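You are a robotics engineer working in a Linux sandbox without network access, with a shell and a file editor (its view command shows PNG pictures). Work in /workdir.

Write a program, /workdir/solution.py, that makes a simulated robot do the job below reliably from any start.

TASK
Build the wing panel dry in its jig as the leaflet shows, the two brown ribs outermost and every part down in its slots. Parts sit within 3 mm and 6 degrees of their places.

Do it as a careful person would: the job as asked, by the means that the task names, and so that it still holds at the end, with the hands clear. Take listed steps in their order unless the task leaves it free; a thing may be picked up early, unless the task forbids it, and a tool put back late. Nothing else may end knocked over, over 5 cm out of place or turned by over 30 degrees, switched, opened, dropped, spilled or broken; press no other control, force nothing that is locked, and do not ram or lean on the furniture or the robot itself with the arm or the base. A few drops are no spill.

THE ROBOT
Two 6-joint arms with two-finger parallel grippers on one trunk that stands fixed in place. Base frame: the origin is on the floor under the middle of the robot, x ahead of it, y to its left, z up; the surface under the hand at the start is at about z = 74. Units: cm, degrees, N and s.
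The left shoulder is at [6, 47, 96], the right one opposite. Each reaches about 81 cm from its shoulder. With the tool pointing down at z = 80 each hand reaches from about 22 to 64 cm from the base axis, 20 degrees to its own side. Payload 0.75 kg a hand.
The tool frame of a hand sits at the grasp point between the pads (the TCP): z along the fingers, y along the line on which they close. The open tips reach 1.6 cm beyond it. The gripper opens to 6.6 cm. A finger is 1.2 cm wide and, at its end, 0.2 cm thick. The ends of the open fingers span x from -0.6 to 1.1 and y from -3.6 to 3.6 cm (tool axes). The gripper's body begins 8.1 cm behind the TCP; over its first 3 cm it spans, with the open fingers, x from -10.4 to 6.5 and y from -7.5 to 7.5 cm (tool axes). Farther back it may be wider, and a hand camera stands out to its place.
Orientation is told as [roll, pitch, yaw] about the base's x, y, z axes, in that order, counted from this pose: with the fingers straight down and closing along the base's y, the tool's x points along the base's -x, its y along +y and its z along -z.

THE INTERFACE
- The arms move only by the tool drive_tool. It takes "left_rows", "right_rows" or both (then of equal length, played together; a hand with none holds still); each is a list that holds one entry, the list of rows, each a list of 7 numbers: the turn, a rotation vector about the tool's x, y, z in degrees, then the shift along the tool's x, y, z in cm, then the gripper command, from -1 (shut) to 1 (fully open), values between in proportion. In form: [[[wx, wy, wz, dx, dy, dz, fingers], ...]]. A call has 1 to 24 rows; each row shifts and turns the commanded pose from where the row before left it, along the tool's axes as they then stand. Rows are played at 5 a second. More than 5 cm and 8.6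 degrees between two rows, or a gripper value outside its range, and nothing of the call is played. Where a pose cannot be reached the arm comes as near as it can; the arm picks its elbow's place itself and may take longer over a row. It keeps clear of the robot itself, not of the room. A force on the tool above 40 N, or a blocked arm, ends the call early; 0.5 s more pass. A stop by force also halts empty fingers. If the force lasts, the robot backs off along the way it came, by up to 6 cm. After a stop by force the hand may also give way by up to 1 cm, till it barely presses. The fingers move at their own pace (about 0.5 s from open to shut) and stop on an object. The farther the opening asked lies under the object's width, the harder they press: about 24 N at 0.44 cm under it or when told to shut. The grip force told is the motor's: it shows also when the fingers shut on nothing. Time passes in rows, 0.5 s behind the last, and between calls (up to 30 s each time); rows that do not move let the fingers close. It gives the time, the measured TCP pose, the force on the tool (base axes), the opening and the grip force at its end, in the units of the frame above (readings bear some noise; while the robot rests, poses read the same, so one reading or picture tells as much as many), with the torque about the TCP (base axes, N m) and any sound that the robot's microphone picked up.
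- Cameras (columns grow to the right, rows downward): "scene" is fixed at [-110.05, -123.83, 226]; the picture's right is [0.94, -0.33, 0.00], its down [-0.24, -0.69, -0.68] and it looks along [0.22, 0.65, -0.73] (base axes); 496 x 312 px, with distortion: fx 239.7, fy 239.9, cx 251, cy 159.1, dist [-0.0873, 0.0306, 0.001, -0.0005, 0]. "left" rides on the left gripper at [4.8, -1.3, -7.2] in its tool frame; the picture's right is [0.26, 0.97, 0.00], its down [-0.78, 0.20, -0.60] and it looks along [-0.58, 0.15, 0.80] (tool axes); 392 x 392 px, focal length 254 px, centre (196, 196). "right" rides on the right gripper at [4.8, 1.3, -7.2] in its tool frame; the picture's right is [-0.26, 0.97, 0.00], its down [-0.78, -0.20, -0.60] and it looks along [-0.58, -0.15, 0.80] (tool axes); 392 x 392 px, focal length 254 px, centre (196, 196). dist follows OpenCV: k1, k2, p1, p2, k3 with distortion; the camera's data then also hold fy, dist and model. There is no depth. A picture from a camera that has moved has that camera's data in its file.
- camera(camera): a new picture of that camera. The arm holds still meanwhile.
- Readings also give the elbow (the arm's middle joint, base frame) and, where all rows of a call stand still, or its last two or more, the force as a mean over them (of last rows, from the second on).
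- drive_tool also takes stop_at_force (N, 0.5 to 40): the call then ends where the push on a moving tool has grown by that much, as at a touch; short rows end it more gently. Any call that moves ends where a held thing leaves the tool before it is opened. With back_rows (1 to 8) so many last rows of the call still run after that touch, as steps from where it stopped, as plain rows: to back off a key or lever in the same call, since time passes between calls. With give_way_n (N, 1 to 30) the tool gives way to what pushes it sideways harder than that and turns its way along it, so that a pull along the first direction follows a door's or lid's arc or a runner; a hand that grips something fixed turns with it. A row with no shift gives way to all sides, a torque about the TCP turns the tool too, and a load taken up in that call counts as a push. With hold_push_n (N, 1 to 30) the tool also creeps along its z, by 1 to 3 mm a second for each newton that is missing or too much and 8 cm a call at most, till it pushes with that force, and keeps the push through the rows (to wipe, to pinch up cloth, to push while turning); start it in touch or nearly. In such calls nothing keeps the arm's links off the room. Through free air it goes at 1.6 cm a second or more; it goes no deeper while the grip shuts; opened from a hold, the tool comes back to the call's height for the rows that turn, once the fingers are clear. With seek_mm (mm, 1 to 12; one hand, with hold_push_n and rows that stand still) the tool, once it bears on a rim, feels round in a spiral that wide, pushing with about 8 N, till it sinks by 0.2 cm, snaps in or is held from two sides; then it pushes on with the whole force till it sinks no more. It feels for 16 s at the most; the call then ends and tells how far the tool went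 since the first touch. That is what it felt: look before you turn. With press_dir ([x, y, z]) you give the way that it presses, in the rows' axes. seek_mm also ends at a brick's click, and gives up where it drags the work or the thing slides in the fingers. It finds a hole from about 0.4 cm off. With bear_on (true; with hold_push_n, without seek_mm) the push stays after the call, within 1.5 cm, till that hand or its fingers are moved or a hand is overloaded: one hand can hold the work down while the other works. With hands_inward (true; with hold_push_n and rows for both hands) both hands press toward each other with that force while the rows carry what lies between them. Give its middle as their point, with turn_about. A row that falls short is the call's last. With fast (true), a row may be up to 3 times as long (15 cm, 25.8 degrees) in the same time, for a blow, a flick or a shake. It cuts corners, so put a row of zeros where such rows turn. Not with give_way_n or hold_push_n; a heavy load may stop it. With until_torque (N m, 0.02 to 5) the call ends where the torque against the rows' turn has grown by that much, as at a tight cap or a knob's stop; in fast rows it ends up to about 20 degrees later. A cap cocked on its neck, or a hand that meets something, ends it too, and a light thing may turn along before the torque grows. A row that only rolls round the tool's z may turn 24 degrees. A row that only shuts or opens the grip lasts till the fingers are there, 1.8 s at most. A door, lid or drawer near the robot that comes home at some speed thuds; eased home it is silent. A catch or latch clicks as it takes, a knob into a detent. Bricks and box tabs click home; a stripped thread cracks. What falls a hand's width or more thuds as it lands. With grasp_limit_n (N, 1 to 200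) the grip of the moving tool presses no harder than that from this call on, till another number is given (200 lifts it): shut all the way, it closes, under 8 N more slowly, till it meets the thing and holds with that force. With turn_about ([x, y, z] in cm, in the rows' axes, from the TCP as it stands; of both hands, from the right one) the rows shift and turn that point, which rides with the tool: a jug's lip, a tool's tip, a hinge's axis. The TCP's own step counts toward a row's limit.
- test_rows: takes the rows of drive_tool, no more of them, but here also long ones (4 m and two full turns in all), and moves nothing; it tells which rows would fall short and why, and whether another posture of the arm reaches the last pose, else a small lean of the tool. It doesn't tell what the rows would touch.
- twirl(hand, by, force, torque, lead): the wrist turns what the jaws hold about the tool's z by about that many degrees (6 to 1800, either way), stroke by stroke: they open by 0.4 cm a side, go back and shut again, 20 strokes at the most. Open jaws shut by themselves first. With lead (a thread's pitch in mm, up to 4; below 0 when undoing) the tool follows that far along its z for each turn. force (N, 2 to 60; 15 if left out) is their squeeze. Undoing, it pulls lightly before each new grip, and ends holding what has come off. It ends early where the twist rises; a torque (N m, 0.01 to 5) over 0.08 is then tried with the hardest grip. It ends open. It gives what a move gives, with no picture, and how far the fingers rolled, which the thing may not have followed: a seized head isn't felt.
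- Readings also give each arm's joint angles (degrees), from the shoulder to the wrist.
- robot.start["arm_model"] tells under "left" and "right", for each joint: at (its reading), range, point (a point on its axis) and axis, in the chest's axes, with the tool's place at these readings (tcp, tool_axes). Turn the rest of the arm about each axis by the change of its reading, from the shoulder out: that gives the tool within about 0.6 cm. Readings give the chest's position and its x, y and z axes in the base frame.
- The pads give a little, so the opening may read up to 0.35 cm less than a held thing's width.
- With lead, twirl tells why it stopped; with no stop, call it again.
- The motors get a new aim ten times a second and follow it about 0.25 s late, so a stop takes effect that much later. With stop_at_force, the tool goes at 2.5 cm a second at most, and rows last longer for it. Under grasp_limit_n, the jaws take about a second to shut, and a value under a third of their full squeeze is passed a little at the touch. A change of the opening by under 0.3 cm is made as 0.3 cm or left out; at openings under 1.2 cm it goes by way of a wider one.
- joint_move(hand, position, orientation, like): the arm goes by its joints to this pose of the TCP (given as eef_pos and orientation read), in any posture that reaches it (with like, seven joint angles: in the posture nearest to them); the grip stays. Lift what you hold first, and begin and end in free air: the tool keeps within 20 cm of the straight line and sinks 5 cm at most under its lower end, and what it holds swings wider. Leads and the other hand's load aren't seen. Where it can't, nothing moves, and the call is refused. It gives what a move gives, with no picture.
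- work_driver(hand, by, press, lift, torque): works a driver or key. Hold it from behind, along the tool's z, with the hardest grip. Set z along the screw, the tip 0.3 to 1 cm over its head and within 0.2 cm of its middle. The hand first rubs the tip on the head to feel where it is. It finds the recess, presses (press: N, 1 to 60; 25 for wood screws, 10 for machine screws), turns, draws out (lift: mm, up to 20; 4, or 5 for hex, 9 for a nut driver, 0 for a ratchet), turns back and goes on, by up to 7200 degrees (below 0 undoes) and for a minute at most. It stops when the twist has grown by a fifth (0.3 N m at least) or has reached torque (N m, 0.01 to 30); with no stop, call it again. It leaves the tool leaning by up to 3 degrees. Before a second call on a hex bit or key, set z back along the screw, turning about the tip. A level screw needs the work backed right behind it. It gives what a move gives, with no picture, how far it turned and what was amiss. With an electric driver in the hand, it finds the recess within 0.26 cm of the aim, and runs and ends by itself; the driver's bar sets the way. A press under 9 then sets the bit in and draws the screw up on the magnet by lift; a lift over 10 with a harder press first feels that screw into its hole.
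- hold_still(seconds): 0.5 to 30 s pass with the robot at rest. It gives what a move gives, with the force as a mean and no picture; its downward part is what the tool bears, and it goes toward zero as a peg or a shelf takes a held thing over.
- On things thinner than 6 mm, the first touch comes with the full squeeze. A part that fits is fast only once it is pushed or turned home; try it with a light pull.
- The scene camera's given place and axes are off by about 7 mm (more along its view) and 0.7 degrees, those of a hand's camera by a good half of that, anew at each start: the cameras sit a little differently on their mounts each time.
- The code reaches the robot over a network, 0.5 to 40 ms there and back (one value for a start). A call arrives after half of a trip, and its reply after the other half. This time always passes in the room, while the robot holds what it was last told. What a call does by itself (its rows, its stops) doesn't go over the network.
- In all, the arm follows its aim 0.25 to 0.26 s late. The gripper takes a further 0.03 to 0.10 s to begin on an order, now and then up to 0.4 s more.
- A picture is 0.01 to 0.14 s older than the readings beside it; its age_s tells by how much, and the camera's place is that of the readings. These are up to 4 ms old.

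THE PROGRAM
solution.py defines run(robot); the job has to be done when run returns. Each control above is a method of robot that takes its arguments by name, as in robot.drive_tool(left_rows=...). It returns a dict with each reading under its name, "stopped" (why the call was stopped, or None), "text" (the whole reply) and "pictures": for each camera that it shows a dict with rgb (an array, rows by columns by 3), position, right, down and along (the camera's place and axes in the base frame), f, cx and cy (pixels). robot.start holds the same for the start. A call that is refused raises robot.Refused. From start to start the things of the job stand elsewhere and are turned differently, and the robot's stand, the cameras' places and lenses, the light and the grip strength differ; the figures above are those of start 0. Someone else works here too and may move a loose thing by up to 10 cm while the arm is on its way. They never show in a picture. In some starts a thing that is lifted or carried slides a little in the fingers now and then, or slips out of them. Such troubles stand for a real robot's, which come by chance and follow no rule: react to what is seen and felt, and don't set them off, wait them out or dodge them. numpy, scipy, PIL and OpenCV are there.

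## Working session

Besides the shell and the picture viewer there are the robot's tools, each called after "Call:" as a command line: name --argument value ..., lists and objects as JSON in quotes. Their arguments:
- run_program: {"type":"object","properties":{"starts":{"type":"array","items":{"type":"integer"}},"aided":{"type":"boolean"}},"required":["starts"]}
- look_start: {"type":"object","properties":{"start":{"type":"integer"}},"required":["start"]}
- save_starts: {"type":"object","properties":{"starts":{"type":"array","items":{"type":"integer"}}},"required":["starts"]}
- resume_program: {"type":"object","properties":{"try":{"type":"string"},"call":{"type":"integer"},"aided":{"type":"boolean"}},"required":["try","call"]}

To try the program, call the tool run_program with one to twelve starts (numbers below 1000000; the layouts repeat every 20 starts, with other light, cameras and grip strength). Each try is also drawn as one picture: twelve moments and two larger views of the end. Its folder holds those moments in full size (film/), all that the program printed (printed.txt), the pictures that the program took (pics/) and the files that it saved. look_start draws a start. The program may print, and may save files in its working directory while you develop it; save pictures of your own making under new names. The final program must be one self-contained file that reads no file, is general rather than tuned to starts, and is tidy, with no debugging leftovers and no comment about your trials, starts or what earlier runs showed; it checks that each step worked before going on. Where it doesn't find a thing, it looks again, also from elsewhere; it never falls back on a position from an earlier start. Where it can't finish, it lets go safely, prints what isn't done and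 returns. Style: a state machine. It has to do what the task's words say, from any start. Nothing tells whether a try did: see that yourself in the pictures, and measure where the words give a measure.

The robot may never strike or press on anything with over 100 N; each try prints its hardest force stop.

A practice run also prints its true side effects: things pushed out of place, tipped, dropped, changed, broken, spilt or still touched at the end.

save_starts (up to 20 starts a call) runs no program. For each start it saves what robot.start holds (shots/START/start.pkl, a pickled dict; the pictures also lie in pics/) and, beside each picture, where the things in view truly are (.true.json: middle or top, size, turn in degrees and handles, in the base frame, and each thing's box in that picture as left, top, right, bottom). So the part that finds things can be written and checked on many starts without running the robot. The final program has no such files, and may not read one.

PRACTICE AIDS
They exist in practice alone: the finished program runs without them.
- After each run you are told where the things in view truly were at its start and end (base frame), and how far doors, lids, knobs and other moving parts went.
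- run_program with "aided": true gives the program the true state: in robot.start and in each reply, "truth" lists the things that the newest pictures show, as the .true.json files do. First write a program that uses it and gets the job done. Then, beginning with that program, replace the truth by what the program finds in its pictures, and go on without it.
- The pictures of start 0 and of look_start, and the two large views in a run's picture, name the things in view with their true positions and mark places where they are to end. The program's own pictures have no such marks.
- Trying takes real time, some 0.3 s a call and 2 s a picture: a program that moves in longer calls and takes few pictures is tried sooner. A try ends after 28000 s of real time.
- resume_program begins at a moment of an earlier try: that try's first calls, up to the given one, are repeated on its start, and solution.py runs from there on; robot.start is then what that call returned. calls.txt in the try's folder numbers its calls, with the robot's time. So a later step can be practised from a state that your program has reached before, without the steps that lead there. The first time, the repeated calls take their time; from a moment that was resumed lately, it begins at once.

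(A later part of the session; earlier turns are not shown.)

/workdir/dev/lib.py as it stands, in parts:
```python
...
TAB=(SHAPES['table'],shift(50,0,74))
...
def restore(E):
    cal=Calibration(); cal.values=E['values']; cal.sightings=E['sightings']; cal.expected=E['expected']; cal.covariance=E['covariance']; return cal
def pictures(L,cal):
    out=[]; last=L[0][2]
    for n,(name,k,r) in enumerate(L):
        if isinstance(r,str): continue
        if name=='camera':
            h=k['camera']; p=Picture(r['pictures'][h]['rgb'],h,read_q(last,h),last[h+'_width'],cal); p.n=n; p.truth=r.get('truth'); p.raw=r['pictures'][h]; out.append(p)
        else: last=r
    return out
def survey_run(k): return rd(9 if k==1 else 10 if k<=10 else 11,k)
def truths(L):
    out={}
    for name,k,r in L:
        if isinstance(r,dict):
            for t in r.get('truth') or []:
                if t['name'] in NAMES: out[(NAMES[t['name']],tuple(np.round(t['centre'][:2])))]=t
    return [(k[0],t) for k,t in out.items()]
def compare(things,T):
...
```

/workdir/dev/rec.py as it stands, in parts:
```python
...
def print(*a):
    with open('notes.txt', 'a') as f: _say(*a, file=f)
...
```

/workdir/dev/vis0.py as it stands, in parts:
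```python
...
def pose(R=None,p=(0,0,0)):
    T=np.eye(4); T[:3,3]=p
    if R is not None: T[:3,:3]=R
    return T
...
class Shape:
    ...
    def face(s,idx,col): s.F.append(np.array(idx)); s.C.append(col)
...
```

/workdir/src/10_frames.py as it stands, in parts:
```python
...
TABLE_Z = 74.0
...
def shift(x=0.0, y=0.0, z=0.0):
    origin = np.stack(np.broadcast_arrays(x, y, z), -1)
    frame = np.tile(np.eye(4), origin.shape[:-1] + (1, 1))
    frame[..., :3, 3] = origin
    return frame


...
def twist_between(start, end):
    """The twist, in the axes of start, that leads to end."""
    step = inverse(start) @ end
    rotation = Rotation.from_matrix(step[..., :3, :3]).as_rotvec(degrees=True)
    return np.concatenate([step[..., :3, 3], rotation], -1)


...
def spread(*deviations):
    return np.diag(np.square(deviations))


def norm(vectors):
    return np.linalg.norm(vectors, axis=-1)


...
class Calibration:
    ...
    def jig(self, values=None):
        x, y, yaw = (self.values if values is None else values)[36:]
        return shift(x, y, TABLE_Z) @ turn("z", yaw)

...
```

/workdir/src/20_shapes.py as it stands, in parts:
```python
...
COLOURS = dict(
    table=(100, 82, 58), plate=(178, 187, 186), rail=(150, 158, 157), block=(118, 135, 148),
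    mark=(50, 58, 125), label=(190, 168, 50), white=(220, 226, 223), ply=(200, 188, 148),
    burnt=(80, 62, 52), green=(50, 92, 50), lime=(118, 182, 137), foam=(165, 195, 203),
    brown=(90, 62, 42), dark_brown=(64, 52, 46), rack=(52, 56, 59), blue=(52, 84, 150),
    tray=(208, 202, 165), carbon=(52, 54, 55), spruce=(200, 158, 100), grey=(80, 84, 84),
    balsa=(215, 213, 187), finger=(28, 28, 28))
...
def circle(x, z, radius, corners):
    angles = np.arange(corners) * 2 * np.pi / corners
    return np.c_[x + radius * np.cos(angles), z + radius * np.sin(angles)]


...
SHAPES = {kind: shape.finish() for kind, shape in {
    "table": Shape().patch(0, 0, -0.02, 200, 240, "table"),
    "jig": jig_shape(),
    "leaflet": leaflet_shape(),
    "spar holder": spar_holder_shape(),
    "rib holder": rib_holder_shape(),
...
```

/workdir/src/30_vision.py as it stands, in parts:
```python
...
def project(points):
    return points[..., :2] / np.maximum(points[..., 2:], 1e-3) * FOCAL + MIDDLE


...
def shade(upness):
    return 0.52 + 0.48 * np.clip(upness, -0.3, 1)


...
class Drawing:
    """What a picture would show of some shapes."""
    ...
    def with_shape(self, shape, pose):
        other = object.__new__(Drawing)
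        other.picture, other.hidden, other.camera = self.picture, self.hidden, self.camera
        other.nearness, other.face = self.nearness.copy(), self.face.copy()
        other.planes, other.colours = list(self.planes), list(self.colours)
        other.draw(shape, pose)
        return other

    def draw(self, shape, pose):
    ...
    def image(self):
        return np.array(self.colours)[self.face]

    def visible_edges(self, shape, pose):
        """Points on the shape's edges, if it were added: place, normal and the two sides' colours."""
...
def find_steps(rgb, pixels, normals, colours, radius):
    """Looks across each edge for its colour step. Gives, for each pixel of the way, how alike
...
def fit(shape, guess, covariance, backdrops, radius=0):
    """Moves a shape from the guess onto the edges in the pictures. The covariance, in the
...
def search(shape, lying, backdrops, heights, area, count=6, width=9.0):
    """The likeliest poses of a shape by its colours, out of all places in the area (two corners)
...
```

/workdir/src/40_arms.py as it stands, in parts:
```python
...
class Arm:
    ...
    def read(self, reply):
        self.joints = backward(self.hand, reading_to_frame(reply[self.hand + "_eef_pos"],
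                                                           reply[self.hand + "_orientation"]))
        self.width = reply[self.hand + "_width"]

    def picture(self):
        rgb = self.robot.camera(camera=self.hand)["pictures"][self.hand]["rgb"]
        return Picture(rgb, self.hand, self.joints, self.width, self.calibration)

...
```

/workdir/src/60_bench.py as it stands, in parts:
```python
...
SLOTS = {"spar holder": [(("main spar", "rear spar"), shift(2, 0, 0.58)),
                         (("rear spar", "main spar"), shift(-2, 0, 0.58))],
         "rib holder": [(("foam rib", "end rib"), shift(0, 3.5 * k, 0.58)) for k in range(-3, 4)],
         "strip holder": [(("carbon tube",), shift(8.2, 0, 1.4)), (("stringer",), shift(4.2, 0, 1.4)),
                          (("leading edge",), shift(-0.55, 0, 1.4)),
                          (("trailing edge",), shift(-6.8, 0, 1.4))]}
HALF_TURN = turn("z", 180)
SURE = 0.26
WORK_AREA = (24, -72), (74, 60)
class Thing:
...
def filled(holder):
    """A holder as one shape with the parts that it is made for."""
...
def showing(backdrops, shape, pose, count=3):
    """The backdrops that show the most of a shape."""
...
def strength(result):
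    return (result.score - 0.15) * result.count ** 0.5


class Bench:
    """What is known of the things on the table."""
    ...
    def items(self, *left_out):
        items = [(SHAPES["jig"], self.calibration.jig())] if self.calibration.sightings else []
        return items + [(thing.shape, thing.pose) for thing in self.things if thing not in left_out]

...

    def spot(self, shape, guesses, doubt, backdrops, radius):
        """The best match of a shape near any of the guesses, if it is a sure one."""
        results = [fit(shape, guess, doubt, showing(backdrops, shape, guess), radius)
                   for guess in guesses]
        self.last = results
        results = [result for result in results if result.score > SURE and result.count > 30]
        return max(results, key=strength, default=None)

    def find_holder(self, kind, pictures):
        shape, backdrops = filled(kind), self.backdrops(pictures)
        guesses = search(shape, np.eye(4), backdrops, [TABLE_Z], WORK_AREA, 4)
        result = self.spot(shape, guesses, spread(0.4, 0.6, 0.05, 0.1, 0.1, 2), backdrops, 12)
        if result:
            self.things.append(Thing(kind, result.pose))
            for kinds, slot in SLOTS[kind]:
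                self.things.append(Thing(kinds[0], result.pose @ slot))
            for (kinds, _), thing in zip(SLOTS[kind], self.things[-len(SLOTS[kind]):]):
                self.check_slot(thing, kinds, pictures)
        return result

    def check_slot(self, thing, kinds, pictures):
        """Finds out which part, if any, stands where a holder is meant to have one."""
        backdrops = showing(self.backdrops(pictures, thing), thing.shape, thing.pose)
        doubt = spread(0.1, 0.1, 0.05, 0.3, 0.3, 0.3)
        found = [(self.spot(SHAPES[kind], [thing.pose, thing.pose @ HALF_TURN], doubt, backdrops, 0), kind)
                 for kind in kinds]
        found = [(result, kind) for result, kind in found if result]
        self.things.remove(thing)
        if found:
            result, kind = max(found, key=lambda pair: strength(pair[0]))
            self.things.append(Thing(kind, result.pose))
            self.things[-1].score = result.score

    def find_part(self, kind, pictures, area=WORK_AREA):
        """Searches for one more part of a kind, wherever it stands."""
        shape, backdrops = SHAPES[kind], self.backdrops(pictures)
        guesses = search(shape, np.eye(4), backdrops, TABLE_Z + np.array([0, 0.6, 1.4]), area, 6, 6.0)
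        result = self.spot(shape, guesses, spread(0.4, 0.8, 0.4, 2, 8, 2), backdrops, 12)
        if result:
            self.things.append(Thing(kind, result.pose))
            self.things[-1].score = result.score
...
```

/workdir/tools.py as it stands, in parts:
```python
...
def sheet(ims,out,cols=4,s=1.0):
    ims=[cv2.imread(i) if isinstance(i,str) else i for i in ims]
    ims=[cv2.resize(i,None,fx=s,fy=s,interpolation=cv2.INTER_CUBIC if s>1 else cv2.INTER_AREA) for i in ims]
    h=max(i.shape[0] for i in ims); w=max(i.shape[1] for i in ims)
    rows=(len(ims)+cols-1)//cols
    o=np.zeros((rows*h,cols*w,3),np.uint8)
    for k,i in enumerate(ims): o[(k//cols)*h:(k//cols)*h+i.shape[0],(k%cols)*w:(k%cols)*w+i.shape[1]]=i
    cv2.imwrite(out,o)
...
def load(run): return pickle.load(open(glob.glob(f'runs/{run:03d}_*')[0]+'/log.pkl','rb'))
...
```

```bash
cd /workdir && cat src/90_builder.py dev/lib.py dev/rec.py dev/watch.py dev/t_find.py dev/par mk tools.py
```

```text
# ---------------------------------------------------------------- the state machine

def grid(xs, ys, z, step):
    x, y = np.meshgrid(np.arange(xs[0], xs[1] + 0.1, step), np.arange(ys[0], ys[1] + 0.1, step))
    return np.c_[x.ravel(), y.ravel(), np.full(x.size, z)]


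class Builder:
    """Each state is a method that returns the next state."""

    def __init__(self, robot):
        self.calibration = Calibration()
        self.bench = Bench(self.calibration)
        self.arms = {hand: Arm(robot, hand, self.calibration) for hand in HANDS}

    def run(self):
        state = self.start
        while state:
            state = state()

    def other(self, arm):
        return self.arms["left" if arm.hand == "right" else "right"]

    def obstacle(self, arm):
        return arm_points(self.other(arm), self.other(arm).joints)

    def resting_joints(self, arm):
        return arm.solve(shift(34, 56 * SIDE[arm.hand], 102) @ DOWN)

    def travel(self, arm, joints):
        path = route(arm, arm.joints, joints, self.bench.relief(), hand_points(arm.opening),
                     self.obstacle(arm))
        if path is None:
            raise Interrupted("no free way")
        arm.follow(path)

    def look(self, arm, points, distances, worth=lambda joints, cameras, shown: shown.mean(1)):
        """Takes a picture from where it is worth most, and tells how well it shows each point."""
        relief, obstacle = self.bench.relief(), self.obstacle(arm)
        arm.opening = FULL_OPENING
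        joints, cameras, shown = viewpoints(arm, points, distances, relief, obstacle)
        if len(joints):
            values = worth(joints, cameras, shown)
            values = values * (1 - np.abs(joints - arm.joints).max(1) / 1500)
            for k in np.argsort(-values)[:8]:
                path = route(arm, arm.joints, joints[k], relief, hand_points(FULL_OPENING), obstacle)
                if path is not None:
                    arm.follow(path)
                    return arm.picture(), shown[k]
        raise Interrupted("no place to look from")

    def start(self):
        for arm in self.arms.values():
            arm.jump(self.resting_joints(arm))
        return self.find_jig

    def find_jig(self):
        self.calibration.forget()
        points = grid((42, 64), (-38, 22), TABLE_Z, 5)
        unseen = np.ones(len(points))
        for _ in range(5):
            picture, shown = self.look(self.arms["right"], points, (35, 50), lambda j, c, s: s @ unseen)
            if self.bench.find_jig(picture):
                return self.calibrate
            unseen *= 1 - 0.7 * shown
        return None

    def calibrate(self):
        for hand, arm in self.arms.items():
            for _ in range(12):
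                if self.calibration.count(hand) >= 7:
                    break
                points = apply(self.calibration.jig(), grid((-10, 10), (-18, 18), RAIL_Z, 4))
                ends = np.abs(apply(inverse(self.calibration.jig()), points)[:, 1]) > 11

                def worth(joints, cameras, shown):
                    doubt = self.calibration.doubt(hand, joints)
                    news = np.linalg.slogdet(doubt)[1] - np.linalg.slogdet(
                        self.calibration.picture_noise(hand, joints))[1]
                    return news * np.minimum(1, shown[:, ends].mean(1) / 0.35) ** 2

                self.bench.learn_from(self.look(arm, points, (18, 32), worth)[0])
            self.travel(arm, self.resting_joints(arm))
        return self.survey

    def survey(self):
        points = grid((26, 70), (-72, 56), TABLE_Z + 1, 4)
        local = apply(inverse(self.calibration.jig()), points)
        points = points[(local[:, 0] < -11) | (np.abs(local[:, 1]) > 20)]
        need, pictures = np.full(len(points), 1.6), []
        for hand, arm in self.arms.items():
            mine = points[:, 1] * SIDE[hand] > -1
            for _ in range(5):
                picture, shown = self.look(arm, points, (25, 38),
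                                           lambda j, c, s: np.minimum(s, need)[:, mine].sum(1))
                need = np.maximum(need - shown, 0)
                pictures.append(picture)
                print(hand, need[mine].mean(), (need[mine] > 1).mean())
            self.travel(arm, self.resting_joints(arm))
        self.pictures = pictures
        return None


def run(robot):
    Builder(robot).run()
import sys,glob,pickle,json,time
sys.path[:0]=['/workdir']
from tools import sheet,zoom,plot
for f in sorted(glob.glob('/workdir/src/*.py')): exec(compile(open(f).read(),f,'exec'))
np.set_printoptions(suppress=True,precision=2,linewidth=200)
NAMES={'main spar':'main spar','rear spar':'rear spar','end rib':'end rib','foam core rib':'foam rib','servo mount':'servo mount','carbon tube':'carbon tube','spruce stringer':'stringer','leading edge strip':'leading edge','trailing edge strip':'trailing edge','spar holder':'spar holder','rib holder':'rib holder','strip holder':'strip holder'}
def read_q(r,h):
    T=shift(*r[h+'_eef_pos']); T[:3,:3]=Rotation.from_euler('xyz',r[h+'_orientation'],degrees=True).as_matrix()
    return backward(h,T@DOWN)
TAB=(SHAPES['table'],shift(50,0,74))
def overlay(pic,items,back=(TAB,),s=2,gamma=0.8,text=''):
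    im=cv2.resize((255*(pic.rgb[:,:,::-1]/255)**gamma).astype(np.uint8),None,fx=s,fy=s,interpolation=cv2.INTER_CUBIC)
    for k,(sh,T) in enumerate(items):
        d=Drawing(pic,list(back)+[x for j,x in enumerate(items) if j!=k])
        P,n,c=d.visible_edges(sh,T)
        for u in (project(P)+0.5)*s-0.5: cv2.circle(im,tuple(np.round(u*16).astype(int)),int(6*s),[(0,0,255),(0,255,0),(255,0,255),(0,255,255)][k%4],-1,cv2.LINE_AA,4)
    m=cv2.resize(pic.hidden().astype(np.uint8),None,fx=s,fy=s,interpolation=cv2.INTER_NEAREST)
    cv2.drawContours(im,cv2.findContours(m,cv2.RETR_LIST,cv2.CHAIN_APPROX_NONE)[0],-1,(255,120,0),1)
    cv2.putText(im,text,(5,15),0,0.5,(0,255,255),1)
    return im
def rd(run,start=None):
    d=sorted(glob.glob(f'/workdir/runs/{run:03d}_start{"*" if start is None else start}'))[0]; f=open(d+'/log.pkl','rb'); L=[]
    while True:
        try: L.append(pickle.load(f))
        except (EOFError,pickle.UnpicklingError): break
    try: E=pickle.load(open(d+'/end.pkl','rb'))
    except Exception: E=None
    return L,E
def restore(E):
    cal=Calibration(); cal.values=E['values']; cal.sightings=E['sightings']; cal.expected=E['expected']; cal.covariance=E['covariance']; return cal
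def pictures(L,cal):
    out=[]; last=L[0][2]
    for n,(name,k,r) in enumerate(L):
        if isinstance(r,str): continue
        if name=='camera':
            h=k['camera']; p=Picture(r['pictures'][h]['rgb'],h,read_q(last,h),last[h+'_width'],cal); p.n=n; p.truth=r.get('truth'); p.raw=r['pictures'][h]; out.append(p)
        else: last=r
    return out
def survey_run(k): return rd(9 if k==1 else 10 if k<=10 else 11,k)
def truths(L):
    out={}
    for name,k,r in L:
        if isinstance(r,dict):
            for t in r.get('truth') or []:
                if t['name'] in NAMES: out[(NAMES[t['name']],tuple(np.round(t['centre'][:2])))]=t
    return [(k[0],t) for k,t in out.items()]
def compare(things,T):
    rows=[]
    for th in things:
        c=apply(th.pose,th.shape.centre); cand=[t for k,t in T if k==th.kind]
        if not cand: rows.append((th.kind,c,None,None,None)); continue
        t=min(cand,key=lambda t:norm(np.array(t['centre'])-c)); dy=heading(th.pose)-t['yaw']-90-(90 if th.kind=='strip holder' else 0)*0
        rows.append((th.kind,c,np.array(t['centre']),dy,t))
    A=np.array([r[1][:2] for r in rows if r[2] is not None]); B=np.array([r[2][:2] for r in rows if r[2] is not None])
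    if not len(A): return []
    w=np.ones(len(A)); J=np.zeros((len(A),2,3)); J[:,0,0]=J[:,1,1]=1; J[:,0,2]=-A[:,1]/57.3; J[:,1,2]=(A[:,0]-50)/57.3
    for _ in range(10):
        x=np.linalg.solve(np.einsum('n,nij,nik->jk',w,J,J)+1e-3*np.eye(3),np.einsum('n,nij,ni->j',w,J,B-A)); w=1/(1+(norm(B-A-J@x)/0.15)**2)
    out=[]
    for kind,c,tc,dy,t in rows:
        if tc is None: out.append((kind,None,None)); continue
        e=c+[x[0]-c[1]*x[2]/57.3,x[1]+(c[0]-50)*x[2]/57.3,0]-tc
        per=90 if kind=='strip holder' else 180 if kind in('main spar','rear spar','carbon tube','stringer','spar holder','rib holder','strip holder') else 360
        out.append((kind,e,(dy+x[2]+per/2)%per-per/2))
    return out


# ---- development only
import pickle as _pickle, time as _time, traceback as _tb
_say = print
def print(*a):
    with open('notes.txt', 'a') as f: _say(*a, file=f)
class _Recorder:
    def __init__(s, robot):
        s.r = robot; s.start = robot.start; s.Refused = robot.Refused; s.n = 0; s.clock = 0
        s.f = open('log.pkl', 'wb'); _pickle.dump(('start', {}, robot.start), s.f)
    def __getattr__(s, name):
        def call(**k):
            try: r = getattr(s.r, name)(**k)
            except s.Refused as e:
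                _pickle.dump((name, k, str(e)), s.f); print('REFUSED', name, e); raise
            s.n += 1; s.clock = r.get('clock', s.clock)
            _pickle.dump((name, k, r), s.f); s.f.flush()
            if r.get('stopped'): print('  STOPPED', s.n, r['stopped'])
            return r
        return call
_plain_run = run
def run(robot):
    rec = _Recorder(robot); b = Builder(rec); np.set_printoptions(suppress=True, precision=2, linewidth=200)
    if 'watch' in globals(): watch(b, rec)
    try: b.run()
    except Exception: print(_tb.format_exc()); _say(_tb.format_exc()[-700:])
    _say('calls', rec.n, 'clock', rec.clock, 'cpu', round(_time.process_time()))
    _pickle.dump(dict(values=b.calibration.values, sightings=b.calibration.sightings, expected=b.calibration.expected, covariance=b.calibration.covariance,
                      things=[(t.kind, t.pose) for t in b.bench.things]), open('end.pkl', 'wb'))


def watch(b, rec):
    g = globals()
    learn = Calibration.learn
    def learn2(s, hand, joints, seen, cov):
        before = twist_between(s.jig_in_camera(hand, joints), seen); learn(s, hand, joints, seen, cov)
        print('  learn', rec.n, hand, before, twist_between(s.jig_in_camera(hand, joints), seen))
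    Calibration.learn = learn2
    fit0 = g['fit']
    def fit2(shape, *a, **k):
        r = fit0(shape, *a, **k)
        if shape is SHAPES['jig']: print('   jig fit', round(float(r.score), 2), r.count)
        return r
    g['fit'] = fit2
from lib import *
for k in map(int,sys.argv[1:]):
    L,E=survey_run(k); cal=restore(E); P=pictures(L,cal)[-10:]; b=Bench(cal); t=time.time()
    R=[b.find_holder(h,P) for h in SLOTS]; n=len(b.things)
    for kind in KIT:
        if kind not in SLOTS:
            for _ in range(b.missing(kind)): b.find_part(kind,P)
    out=[]
    for j,(th,c) in enumerate(zip(b.things,compare(b.things,truths(L)))):
        bad=c[1] is None or abs(c[1]).max()>0.2 or abs(c[2])>1.2; sc=getattr(th,'score',1)
        if bad or j>=n or sc<0.36: out.append(f"{'BAD ' if bad else ''}{'*' if j>=n else ''}{th.kind[:7]} {sc:.2f}"+(f' {c[1]} {c[2]:.1f}' if bad and c[1] is not None else ''))
    print(k,[round(float(r.score),2) if r else None for r in R],'; '.join(out),{kk:b.missing(kk) for kk in KIT if b.missing(kk)},round(time.time()-t))
    pickle.dump([(th.kind,th.pose) for th in b.things],open(f'tmp/things{k}.pkl','wb'))
#!/bin/sh
# dev/par script [starts...]: two processes
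s=$1; shift; cd /workdir
[ $# -eq 0 ] && set -- 0 1 2 3 4 5 6 7 8 9 10 11 12 13 14 15 16 17 18 19
a=""; b=""; i=0; for k in "$@"; do if [ $((i%2)) -eq 0 ]; then a="$a $k"; else b="$b $k"; fi; i=$((i+1)); done
export OMP_NUM_THREADS=1 OPENBLAS_NUM_THREADS=1
python3 -u $s $a > tmp/o1 2>&1 & python3 -u $s $b > tmp/o2 2>&1; wait; cat tmp/o1 tmp/o2 | sed 's/array//g; s/np.float64//g; s/np.int64//g'
#!/bin/sh
# ./mk dev|final
cd /workdir
if [ "$1" = final ]; then cat src/*.py > solution.py; else cat src/*.py dev/rec.py dev/watch.py $2 > solution.py; fi
python3 -m py_compile solution.py && wc -l solution.py
import cv2, numpy as np, pickle, json, glob
def up(p,out,s=3,rot=False,crop=None):
    im=cv2.imread(p) if isinstance(p,str) else p
    if crop: im=im[crop[1]:crop[3],crop[0]:crop[2]]
    if rot: im=im[::-1,::-1]
    cv2.imwrite(out,cv2.resize(im,None,fx=s,fy=s,interpolation=cv2.INTER_CUBIC))
def sheet(ims,out,cols=4,s=1.0):
    ims=[cv2.imread(i) if isinstance(i,str) else i for i in ims]
    ims=[cv2.resize(i,None,fx=s,fy=s,interpolation=cv2.INTER_CUBIC if s>1 else cv2.INTER_AREA) for i in ims]
    h=max(i.shape[0] for i in ims); w=max(i.shape[1] for i in ims)
    rows=(len(ims)+cols-1)//cols
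    o=np.zeros((rows*h,cols*w,3),np.uint8)
    for k,i in enumerate(ims): o[(k//cols)*h:(k//cols)*h+i.shape[0],(k%cols)*w:(k%cols)*w+i.shape[1]]=i
    cv2.imwrite(out,o)
def zoom(im,box,s=4,gamma=1.0,grid=20):
    x0,y0,x1,y1=box
    c=im[y0:y1,x0:x1]
    c=(255*(c/255.)**gamma).astype(np.uint8)
    c=cv2.resize(c,None,fx=s,fy=s,interpolation=cv2.INTER_CUBIC)
    for x in range((x0//grid+1)*grid,x1,grid):
        X=int((x-x0+0.5)*s); cv2.line(c,(X,0),(X,6),(0,255,255),1); cv2.putText(c,str(x),(X-12,18),0,0.4,(0,255,255),1)
    for y in range((y0//grid+1)*grid,y1,grid):
        Y=int((y-y0+0.5)*s); cv2.line(c,(0,Y),(6,Y),(0,255,255),1); cv2.putText(c,str(y),(8,Y+4),0,0.4,(0,255,255),1)
    return c
def load(run): return pickle.load(open(glob.glob(f'runs/{run:03d}_*')[0]+'/log.pkl','rb'))
def bgr(l): return l['pic']['rgb'][:,:,::-1].copy()
def plot(series,w=500,h=300,title=''):
    im=np.full((h,w,3),255,np.uint8); X=np.concatenate([s[0] for s in series]); Y=np.concatenate([s[1] for s in series])
    x0,x1,y0,y1=X.min(),X.max()+1e-9,Y.min(),Y.max()+1e-9
    f=lambda x,y:(int(35+(x-x0)/(x1-x0)*(w-45)),int(h-20-(y-y0)/(y1-y0)*(h-40)))
    for v in np.linspace(y0,y1,5): cv2.line(im,f(x0,v),f(x1,v),(220,220,220)); cv2.putText(im,f'{v:.2f}',(0,f(x0,v)[1]),0,0.35,(0,0,0))
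    for v in np.linspace(x0,x1,5): cv2.putText(im,f'{v:.1f}',(f(v,y0)[0]-10,h-5),0,0.35,(0,0,0))
    for (x,y),c in zip(series,[(200,0,0),(0,0,220),(0,150,0),(0,140,200),(160,0,160),(90,90,90)]*5):
        P=[f(a,b) for a,b in zip(x,y)]
        for a,b in zip(P,P[1:]): cv2.line(im,a,b,c,1,cv2.LINE_AA)
        for a in P: cv2.circle(im,a,1,c,-1)
    cv2.putText(im,title,(40,12),0,0.45,(0,0,0)); return im
```

View /workdir/start0/pics/000_scene.png

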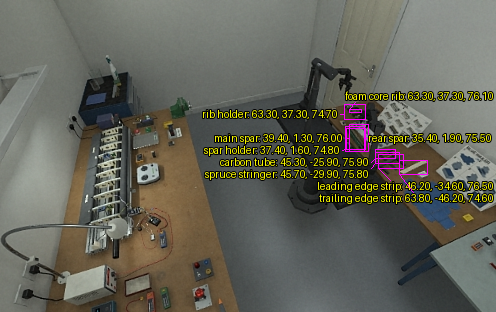

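```bash
cd /workdir && cat > tmp/v.py <<'E'
import sys; sys.path.insert(0,'dev')
from lib import *
k=int(sys.argv[1]); L,E=survey_run(k); cal=restore(E); P=pictures(L,cal)
sheet([p.rgb[:,:,::-1].astype(np.uint8) for p in P[-12:]],'tmp/a.png',4,1.0)
for kind,t in truths(L): print(kind,t['centre'],t['yaw'],t.get('size'),[ (a,b) for a,b in t.items() if a not in('name','centre','yaw','size','box')])
E
python3 tmp/v.py 0
```

```text
main spar [39.4, 1.3, 76.0] -98.0 [35.0, 0.5, 2.9] [('tilt', 0), ('foot_top_z', [74.6, 77.5])]
rear spar [35.4, 1.9, 75.5] -98.0 [35.0, 0.5, 1.8] [('tilt', 0), ('foot_top_z', [74.6, 76.4])]
end rib [63.7, 40.8, 76.1] -96.0 [0.6, 13.3, 3.0] [('tilt', 0), ('foot_top_z', [74.6, 77.6])]
foam rib [64.4, 47.7, 76.1] -96.0 [0.6, 13.3, 3.0] [('tilt', 0), ('foot_top_z', [74.6, 77.6])]
foam rib [64.1, 44.3, 76.1] -96.0 [0.6, 13.3, 3.0] [('tilt', 0), ('foot_top_z', [74.6, 77.6])]
foam rib [63.3, 37.3, 76.1] -96.0 [0.6, 13.3, 3.0] [('tilt', 0), ('foot_top_z', [74.6, 77.6])]
foam rib [62.9, 33.8, 76.1] -96.0 [0.6, 13.3, 3.0] [('tilt', 0), ('foot_top_z', [74.6, 77.6])]
end rib [62.5, 30.4, 76.1] -96.0 [0.6, 13.3, 3.0] [('tilt', 0), ('foot_top_z', [74.6, 77.6])]
servo mount [43.4, 47.4, 75.5] -30.0 [4.2, 6.8, 3.0] [('tilt', 0), ('foot_top_z', [74.0, 76.9])]
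servo mount [39.5, 25.4, 75.5] -12.0 [4.2, 6.8, 3.0] [('tilt', 0), ('foot_top_z', [74.0, 76.9])]
carbon tube [45.3, -25.9, 75.9] 6.0 [32.6, 1.0, 1.0] [('tilt', 0), ('foot_top_z', [75.4, 76.4])]
stringer [45.7, -29.9, 75.8] 6.0 [32.6, 0.6, 0.8] [('tilt', 0), ('foot_top_z', [75.4, 76.2])]
leading edge [46.2, -34.6, 76.5] 6.0 [30.6, 1.8, 2.3] [('tilt', 0), ('foot_top_z', [75.4, 77.7])]
trailing edge [63.8, -46.2, 74.6] 6.0 [30.6, 3.8, 1.3] [('tilt', 0), ('foot_top_z', [74.0, 75.3])]
spar holder [37.4, 1.6, 74.8] -98.0 [27.0, 6.4, 1.7] [('tilt', 0), ('foot_top_z', [74.0, 75.7])]
rib holder [63.3, 37.3, 74.7] -96.0 [23.6, 13.2, 1.5] [('tilt', 0), ('foot_top_z', [74.0, 75.5])]
strip holder [46.2, -34.1, 75.0] -84.0 [19.6, 22.0, 2.0] [('tilt', 0), ('foot_top_z', [74.0, 76.0])]
foam rib [62.2, 26.9, 76.1] -96.0 [0.6, 13.3, 3.0] [('tilt', 0), ('foot_top_z', [74.6, 77.6])]
```

View /workdir/tmp/a.png

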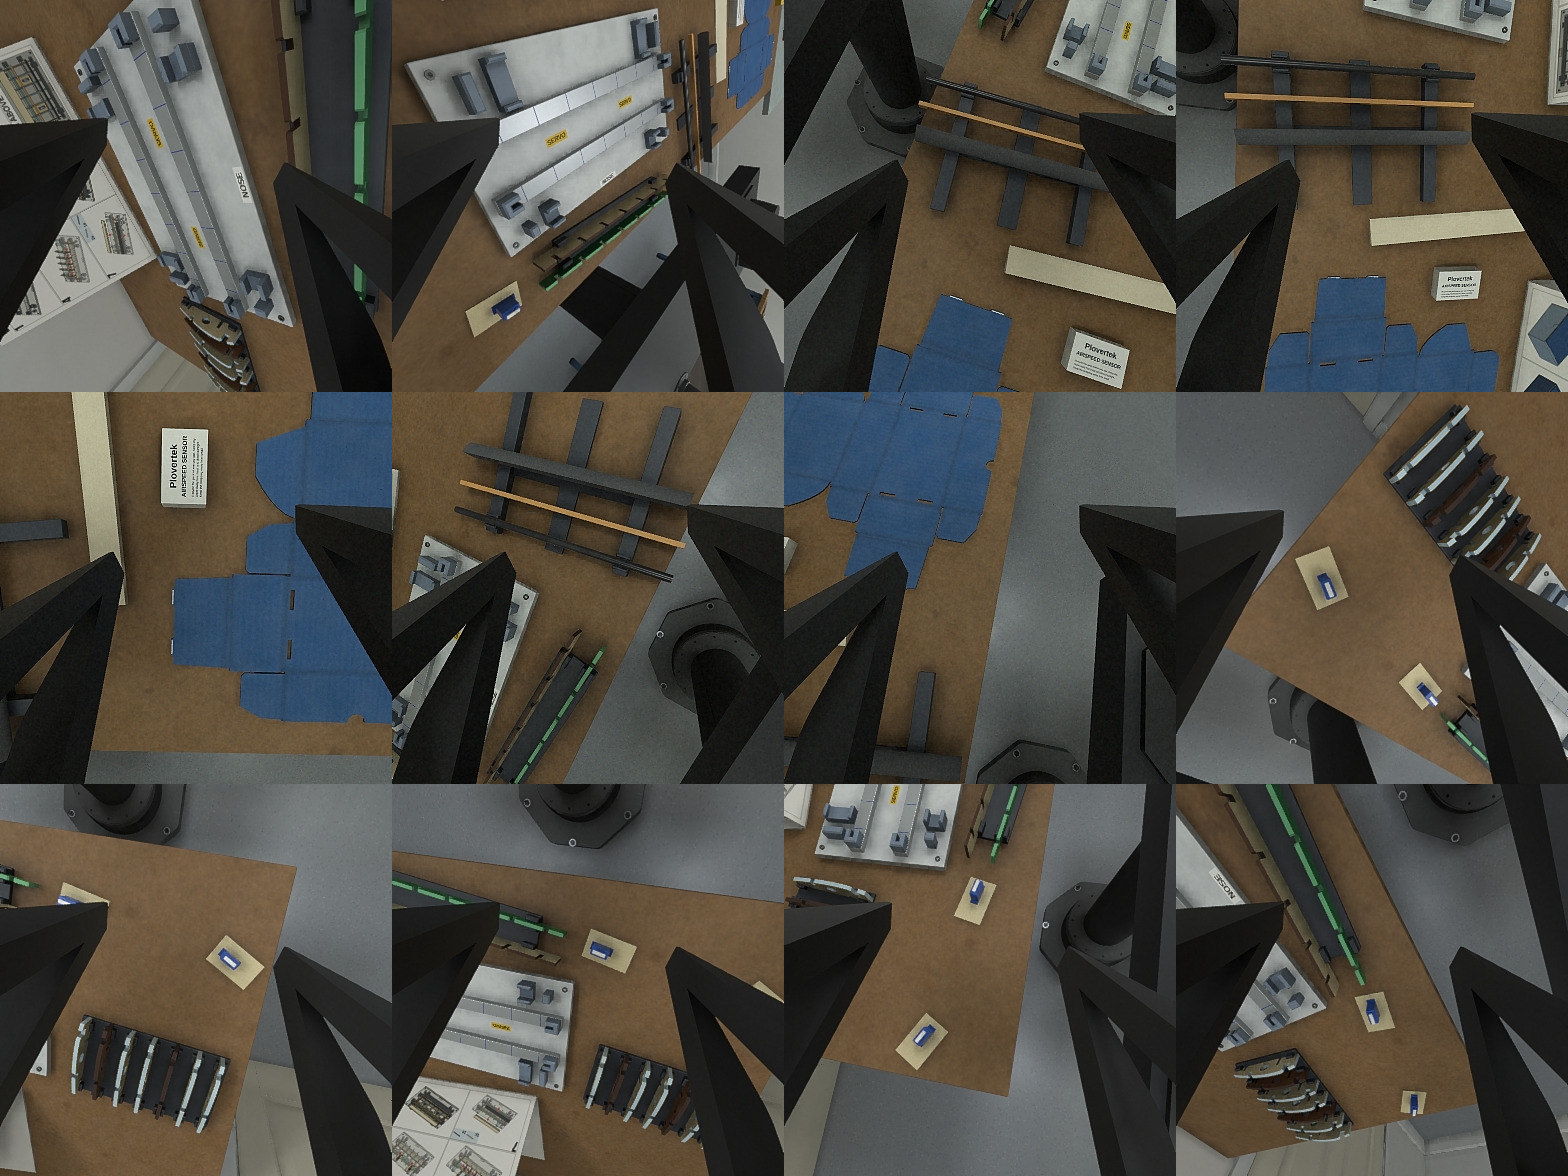

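```bash
cd /workdir && cat > dev/t_col.py <<'E'
from lib import *
import collections
rows=collections.defaultdict(list)
for k in range(20):
    L,E=survey_run(k); cal=restore(E); P=pictures(L,cal)[-10:]
    things=[Thing(a,b) for a,b in pickle.load(open(f'tmp/things{k}.pkl','rb'))]
    C=compare(things,truths(L)); things=[t for t,c in zip(things,C) if c[1] is not None and abs(c[1]).max()<0.2 and abs(c[2])<2]
    items=[TAB,(SHAPES['jig'],cal.jig())]+[(t.shape,t.pose) for t in things]
    for p in P:
        d=Drawing(p); info=[None]
        for sh,T in items:
            n0=len(d.planes); saved=sh.colours
            sh.colours=np.repeat(np.arange(len(sh.faces),dtype=np.float32)[:,None],3,1); 
            g=globals(); s0=g['shade']; g['shade']=lambda u:np.ones_like(u); d.draw(sh,T); g['shade']=s0; sh.colours=saved
            info+=[(sh.paints[int(c[0])],(sh.normals[int(c[0])]@T[2,:3])) for c in d.colours[n0:]]
        f=d.face.astype(np.float32); inner=(cv2.erode(f,np.ones((3,3)))==cv2.dilate(f,np.ones((3,3))))&~d.hidden
        # light: table pixels close to things
        near=cv2.dilate((d.face>1).astype(np.uint8),np.ones((61,61)))&~cv2.dilate((d.face>1).astype(np.uint8),np.ones((21,21)))&(d.face==1)&~d.hidden
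        if near.sum()<500: continue
        tab=p.rgb[near>0]; tab=tab[(tab[:,0]>1.3*tab[:,2])]
        if len(tab)<300: continue
        light=np.median(tab,0)/np.array(COLOURS['table'])
        for j in np.unique(d.face[inner]):
            if j>1:
                m=inner&(d.face==j)
                if m.sum()>3: rows[info[j][0],'top' if info[j][1]>0.7 else 'side' if info[j][1]<0.3 else 'mid'].append(np.median(p.rgb[m],0)/light)
for key in sorted(rows):
    v=np.array(rows[key]); up={'top':1,'side':0,'mid':0.5}[key[1]]
    print(key,len(v),np.median(v,0).round(),'model',(np.array(COLOURS[key[0]])*shade(up)).round(),'iqr',np.percentile(v.mean(1),[15,85]).round())
E
cd dev && cd .. && python3 dev/t_col.py
```

```text
('balsa', 'side') 33 [86. 83. 68.] model [112. 111.  97.] iqr [ 69. 101.]
('balsa', 'top') 78 [184. 186. 161.] model [215. 213. 187.] iqr [166. 184.]
('block', 'side') 497 [57. 64. 69.] model [61. 70. 77.] iqr [45. 98.]
('block', 'top') 808 [ 86.  96. 103.] model [118. 135. 148.] iqr [ 60. 119.]
('blue', 'side') 127 [40. 56. 87.] model [27. 44. 78.] iqr [48. 78.]
('burnt', 'side') 116 [36. 27. 20.] model [42. 32. 27.] iqr [19. 53.]
('burnt', 'top') 437 [65. 52. 43.] model [80. 62. 52.] iqr [47. 63.]
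('carbon', 'mid') 12 [39. 40. 42.] model [40. 41. 42.] iqr [24. 53.]
('carbon', 'side') 4 [29. 28. 25.] model [27. 28. 29.] iqr [23. 30.]
('carbon', 'top') 49 [47. 49. 49.] model [52. 54. 55.] iqr [36. 77.]
('dark_brown', 'side') 308 [33. 27. 23.] model [33. 27. 24.] iqr [22. 34.]
('dark_brown', 'top') 930 [52. 43. 38.] model [64. 52. 46.] iqr [38. 48.]
('foam', 'mid') 6 [146. 168. 170.] model [125. 148. 154.] iqr [150. 167.]
('foam', 'side') 754 [79. 89. 91.] model [ 86. 101. 106.] iqr [ 49. 119.]
('foam', 'top') 2407 [143. 167. 174.] model [165. 195. 203.] iqr [140. 173.]
('grey', 'mid') 91 [61. 64. 65.] model [61. 64. 64.] iqr [56. 69.]
('grey', 'side') 86 [49. 51. 51.] model [42. 44. 44.] iqr [35. 59.]
('grey', 'top') 87 [66. 69. 70.] model [80. 84. 84.] iqr [62. 74.]
('label', 'top') 62 [138. 123.  48.] model [190. 168.  50.] iqr [ 94. 122.]
('lime', 'side') 97 [62. 96. 73.] model [61. 95. 71.] iqr [ 51. 120.]
('lime', 'top') 419 [ 95. 148. 111.] model [118. 182. 137.] iqr [ 46. 127.]
('mark', 'top') 124 [60. 70. 74.] model [ 50.  58. 125.] iqr [ 53. 102.]
('plate', 'side') 212 [73. 75. 72.] model [93. 97. 97.] iqr [62. 88.]
('plate', 'top') 200 [148. 159. 157.] model [178. 187. 186.] iqr [102. 168.]
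('rack', 'side') 948 [40. 43. 44.] model [27. 29. 31.] iqr [21. 62.]
('rack', 'top') 173 [27. 29. 28.] model [52. 56. 59.] iqr [12. 60.]
('rail', 'side') 86 [54. 62. 66.] model [78. 82. 82.] iqr [47. 75.]
('rail', 'top') 165 [126. 136. 135.] model [150. 158. 157.] iqr [122. 149.]
('spruce', 'side') 133 [159. 128.  83.] model [104.  82.  52.] iqr [ 48. 136.]
('tray', 'side') 78 [159. 156. 124.] model [108. 105.  86.] iqr [140. 156.]
('white', 'side') 51 [193. 203. 202.] model [114. 118. 116.] iqr [181. 213.]
('white', 'top') 52 [170. 180. 173.] model [220. 226. 223.] iqr [158. 201.]
```

```bash
cd /workdir && sed -i "s/g=globals(); s0/g=vars(sys.modules['lib']); s0/" dev/t_col.py && python3 dev/t_col.py
```

```text
('balsa', 'side') 33 [86. 83. 68.] model [112. 111.  97.] iqr [ 69. 101.]
('balsa', 'top') 78 [184. 186. 161.] model [215. 213. 187.] iqr [166. 184.]
('block', 'side') 798 [53. 61. 65.] model [61. 70. 77.] iqr [46. 74.]
('block', 'top') 586 [ 98. 113. 124.] model [118. 135. 148.] iqr [ 92. 123.]
('blue', 'side') 71 [35. 48. 76.] model [27. 44. 78.] iqr [47. 68.]
('blue', 'top') 56 [ 44.  64. 106.] model [ 52.  84. 150.] iqr [62. 86.]
('brown', 'side') 150 [34. 24. 15.] model [47. 32. 22.] iqr [21. 30.]
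('burnt', 'side') 93 [30. 22. 15.] model [42. 32. 27.] iqr [17. 28.]
('burnt', 'top') 384 [64. 51. 42.] model [80. 62. 52.] iqr [48. 56.]
('carbon', 'mid') 7 [27. 27. 25.] model [40. 41. 42.] iqr [22. 32.]
('carbon', 'side') 6 [26. 24. 21.] model [27. 28. 29.] iqr [21. 26.]
('carbon', 'top') 52 [48. 50. 50.] model [52. 54. 55.] iqr [39. 75.]
('dark_brown', 'side') 149 [31. 27. 24.] model [33. 27. 24.] iqr [24. 31.]
('dark_brown', 'top') 939 [52. 43. 38.] model [64. 52. 46.] iqr [38. 48.]
('foam', 'side') 376 [82. 94. 97.] model [ 86. 101. 106.] iqr [ 76. 105.]
('foam', 'top') 2428 [143. 167. 174.] model [165. 195. 203.] iqr [140. 173.]
('green', 'side') 62 [25. 38. 20.] model [26. 48. 26.] iqr [21. 43.]
('grey', 'mid') 55 [53. 56. 56.] model [61. 64. 64.] iqr [49. 61.]
('grey', 'side') 52 [38. 38. 37.] model [42. 44. 44.] iqr [31. 46.]
('grey', 'top') 157 [64. 68. 68.] model [80. 84. 84.] iqr [61. 74.]
('label', 'top') 62 [138. 123.  48.] model [190. 168.  50.] iqr [ 94. 122.]
('lime', 'side') 46 [43. 64. 43.] model [61. 95. 71.] iqr [39. 58.]
('lime', 'top') 408 [ 96. 150. 111.] model [118. 182. 137.] iqr [107. 127.]
('mark', 'top') 11 [123. 132. 143.] model [ 50.  58. 125.] iqr [ 89. 149.]
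('plate', 'side') 143 [70. 71. 67.] model [93. 97. 97.] iqr [60. 89.]
('plate', 'top') 159 [153. 163. 161.] model [178. 187. 186.] iqr [145. 168.]
('ply', 'side') 439 [62. 59. 45.] model [104.  98.  77.] iqr [46. 73.]
('rack', 'side') 351 [20. 20. 20.] model [27. 29. 31.] iqr [12. 30.]
('rack', 'top') 770 [49. 53. 55.] model [52. 56. 59.] iqr [33. 64.]
('rail', 'side') 230 [82. 88. 86.] model [78. 82. 82.] iqr [73. 97.]
('rail', 'top') 165 [126. 136. 135.] model [150. 158. 157.] iqr [122. 149.]
('spruce', 'side') 53 [73. 53. 27.] model [104.  82.  52.] iqr [42. 64.]
('spruce', 'top') 80 [170. 138.  89.] model [200. 158. 100.] iqr [123. 138.]
('tray', 'top') 78 [159. 156. 124.] model [208. 202. 165.] iqr [140. 156.]
('white', 'top') 103 [184. 193. 191.] model [220. 226. 223.] iqr [163. 209.]
```

```bash
cd /workdir && python3 - <<'E'
import re
p='src/20_shapes.py'; s=open(p).read()
s=s.replace('table=(100, 82, 58)','table=(119, 98, 69)').replace('blue=(52, 84, 150)','blue=(56, 80, 132)').replace('tray=(208, 202, 165)','tray=(192, 188, 150)')
s=s.replace('rack=(52, 56, 59)','rack=(57, 62, 64)').replace('ply=(200, 188, 148)','ply=(178, 168, 130)').replace('brown=(90, 62, 42)','brown=(88, 62, 40)').replace('green=(50, 92, 50)','green=(60, 95, 52)')
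open(p,'w').write(s)
p='src/30_vision.py'; s=open(p).read()
s=s.replace('0.52 + 0.48 * np.clip(upness, -0.3, 1)','0.47 + 0.53 * np.clip(upness, -0.3, 1)')
open(p,'w').write(s)
p='src/60_bench.py'; s=open(p).read()
a=s.index('    def spot(')
s=s[:a]+'''    def spot(self, shape, guesses, doubt, backdrops, radius):
        """The best match of a shape near any of the guesses, if it is a sure one."""
        results = [fit(shape, guess, doubt, showing(backdrops, shape, guess), radius)
                   for guess in guesses]
        self.last = results
        results = [result for result in results if result.score > SURE and result.count > 30]
        return max(results, key=strength, default=None)

    def find_holder(self, kind, pictures):
        shape, backdrops = filled(kind), self.backdrops(pictures)
        guesses = search(shape, np.eye(4), backdrops, [TABLE_Z], WORK_AREA, 4)
        doubt = spread(0.4, 0.6, 0.05, 0.1, 0.1, 2)
        result = self.spot(shape, guesses, doubt, backdrops, 12)
        if result:
            pitch = 5 if kind == "spar holder" else 3.5
            result = self.spot(shape, [result.pose @ shift(y=y) for y in (-pitch, 0, pitch)],
                               doubt, backdrops, 8) or result
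            self.things.append(Thing(kind, result.pose))
            for kinds, slot in SLOTS[kind]:
                self.things.append(Thing(kinds[0], result.pose @ slot))
            for (kinds, _), thing in zip(SLOTS[kind], self.things[-len(SLOTS[kind]):]):
                self.check_slot(thing, kinds, pictures)
        return result

    def check_slot(self, thing, kinds, pictures):
        """Finds out which part, if any, stands where a holder is meant to have one."""
        backdrops = showing(self.backdrops(pictures, thing), thing.shape, thing.pose)
        doubt = spread(0.1, 0.1, 0.05, 0.3, 0.3, 0.3)
        found = [(self.spot(SHAPES[kind], [thing.pose, thing.pose @ HALF_TURN], doubt, backdrops, 0), kind)
                 for kind in kinds]
        found = [(result, kind) for result, kind in found if result]
        self.things.remove(thing)
        if found:
            result, kind = max(found, key=lambda pair: strength(pair[0]))
            self.things.append(Thing(kind, result.pose))
            self.things[-1].score = result.score

    def find_part(self, kind, pictures, area=WORK_AREA):
        """Searches for one more part of a kind, wherever it stands."""
        shape, backdrops = SHAPES[kind], self.backdrops(pictures)
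        guesses = search(shape, np.eye(4), backdrops, TABLE_Z + np.array([0, 0.6, 1.4]), area, 6, 6.0)
        length = norm(shape.high - shape.low)
        doubt = spread(0.4, 0.8, 0.4, 2, 8, 60 / length)
        result = self.spot(shape, guesses, doubt, backdrops, 12)
        if result:
            result = self.spot(shape, [result.pose, result.pose @ HALF_TURN], doubt, backdrops, 12) or result
            self.things.append(Thing(kind, result.pose))
            self.things[-1].score = result.score
        return result
'''
open(p,'w').write(s)
E
timeout 570 dev/par dev/t_find.py 0 1 2 3 4 5 6 9 14 15 12 17
```

```text
0 [0.47, 0.43, 0.43] *servo m 0.74; *servo m 0.69; BAD *leading 0.29 [-16.76   3.79  -1.21] -95.8; *trailin 0.71 {} 69
2 [0.4, 0.41, 0.35] BAD strip h 1.00 [-0.07 -0.28 -0.08] -0.4; BAD stringe 0.39 [-0.06 -0.27 -0.11] -0.5; leading 0.31; *servo m 0.63; *servo m 0.63; *trailin 0.68 {} 61
4 [0.47, 0.42, 0.35] BAD trailin 0.27 [-8.72 -0.53 -0.12] 1.1; *servo m 0.69; *servo m 0.70; BAD *leading 0.29 [-18.69  10.31  -1.12] -90.1 {} 47
6 [None, 0.44, 0.41] BAD *main sp 0.36 [0.78 0.02 0.25] 0.2; *rear sp 0.67; *servo m 0.70; *trailin 0.78 {'spar holder': 1, 'servo mount': 1} 56
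14 [None, 0.4, 0.43] end rib 0.35; leading 0.29; BAD *main sp 0.29 [0.48 0.02 0.02] -0.3; BAD *rear sp 0.66 [0.4  5.03 0.01] -0.2; *servo m 0.65; *servo m 0.68; *trailin 0.58 {'spar holder': 1} 59
12 [0.48, 0.31, 0.42] BAD rear sp 0.60 [ 0.   -0.13 -0.2 ] 0.1; end rib 0.31; end rib 0.34; BAD carbon  0.50 [-0.03 -0.15 -0.21] 0.3; *servo m 0.48; BAD *servo m 0.42 [-0.06  0.09 -0.37] -1.2; BAD *leading 0.30 [-20.53   5.93  -1.25] -90.9; *trailin 0.68 {} 49
1 [0.51, 0.34, 0.32] end rib 0.28; *servo m 0.76; *servo m 0.66; *leading 0.75 {} 63
3 [0.41, 0.47, 0.34] main sp 0.31; *servo m 0.70; BAD *servo m 0.68 [ 0.01 -0.   -0.21] 0.4; *trailin 0.59 {'leading edge': 1} 68
5 [0.54, 0.35, 0.42] *trailin 0.59 {'end rib': 1, 'servo mount': 2, 'leading edge': 1} 54
9 [None, 0.41, 0.35] end rib 0.29; BAD foam ri 0.30 [ 0.02 -3.43 -0.02] 0.2; BAD *main sp 0.37 [ 0.36 -0.27  0.03] -0.3; *rear sp 0.53; *servo m 0.73; *servo m 0.66; BAD *leading 0.45 [-18.29  33.86  -1.29] -70.8 {'spar holder': 1, 'end rib': 1, 'foam rib': -1} 58
15 [0.41, 0.42, 0.39] main sp 0.34; *servo m 0.73; *servo m 0.61; *leading 0.27; *trailin 0.71 {} 53
17 [0.45, 0.42, 0.34] *servo m 0.64; *servo m 0.66; BAD *leading 0.54 [-0.04 -0.09 -0.33] 0.0 {} 44
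```

```bash
cd /workdir && cat > tmp/v2.py <<'E'
import sys; sys.path.insert(0,'dev')
from lib import *
def truth_things(k,L,cal):
    # truth shifted into my gauge
    things=[Thing(a,b) for a,b in pickle.load(open(f'tmp/things{k}.pkl','rb'))]
    return things
def show(back,sh,T,s=3):
    P,n,c=back.visible_edges(sh,T); px=project(P)
    lk,off,best=find_steps(back.picture.rgb,px,n,c,3)
    w=(best*np.exp(-0.5*(off/0.8)**2)).max(1)
    im=cv2.resize((255*(back.picture.rgb[:,:,::-1]/255)**0.7).astype(np.uint8),None,fx=s,fy=s,interpolation=cv2.INTER_CUBIC)
    md=cv2.resize((255*(back.with_shape(sh,T).image()[:,:,::-1]/255)**0.7).astype(np.uint8),None,fx=s,fy=s,interpolation=cv2.INTER_NEAREST)
    for u,v in zip((px+0.5)*s-0.5,w): cv2.circle(md,tuple(np.round(u).astype(int)),2,(0,int(255*min(1,2*v)),int(255*min(1,2-2*v))),-1)
    lo=np.clip(px.min(0)-10,0,391).astype(int)*s; hi=np.clip(px.max(0)+10,0,391).astype(int)*s
    return np.vstack([im[lo[1]:hi[1],lo[0]:hi[0]],md[lo[1]:hi[1],lo[0]:hi[0]]]) if hi[0]-lo[0]>hi[1]-lo[1] else np.rot90(np.hstack([im[lo[1]:hi[1],lo[0]:hi[0]],md[lo[1]:hi[1],lo[0]:hi[0]]]),-1).copy()
out=[]
for k in (0,5,12):
    L,E=survey_run(k); cal=restore(E); P=pictures(L,cal)[-10:]; b=Bench(cal)
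    b.things=[t for t in truth_things(k,L,cal) if t.kind!='leading edge']
    h=[t for t in b.things if t.kind=='strip holder'][0]; T=h.pose@SLOTS['strip holder'][2][1]; sh=SHAPES['leading edge']
    B=showing(b.backdrops(P),sh,T)
    R=[fit(sh,g,spread(0.1, 0.1, 0.05, 0.3, 0.3, 0.3),B) for g in (T,T@HALF_TURN)]
    print(k,[(round(r.score,2),r.count,twist_between(T,r.pose)) for r in R])
    out+=[show(x,sh,R[0].pose) for x in B[:2]]
sheet(out,'tmp/a.png',2,0.9)
E
python3 tmp/v2.py
```

```text
0 [(np.float64(0.23), 307, array([-0.02, -0.01, -0.03, -0.03,  0.03,  0.13])), (np.float64(0.17), 219, array([   0.36,    0.01,   -0.03,   -0.22,   -0.06, -179.93]))]
5 [(np.float64(0.24), 222, array([ 0.  , -0.02, -0.03,  0.01, -0.03,  0.  ])), (np.float64(0.14), 246, array([  0.23,   0.  ,  -0.01,   0.05,  -0.04, 179.9 ]))]
12 [(np.float64(0.11), 171, array([ 0.12,  0.02, -0.01, -0.01,  0.07,  0.07])), (np.float64(0.14), 187, array([ -0.12,   0.01,  -0.01,  -0.  ,  -0.14, 179.7 ]))]
```

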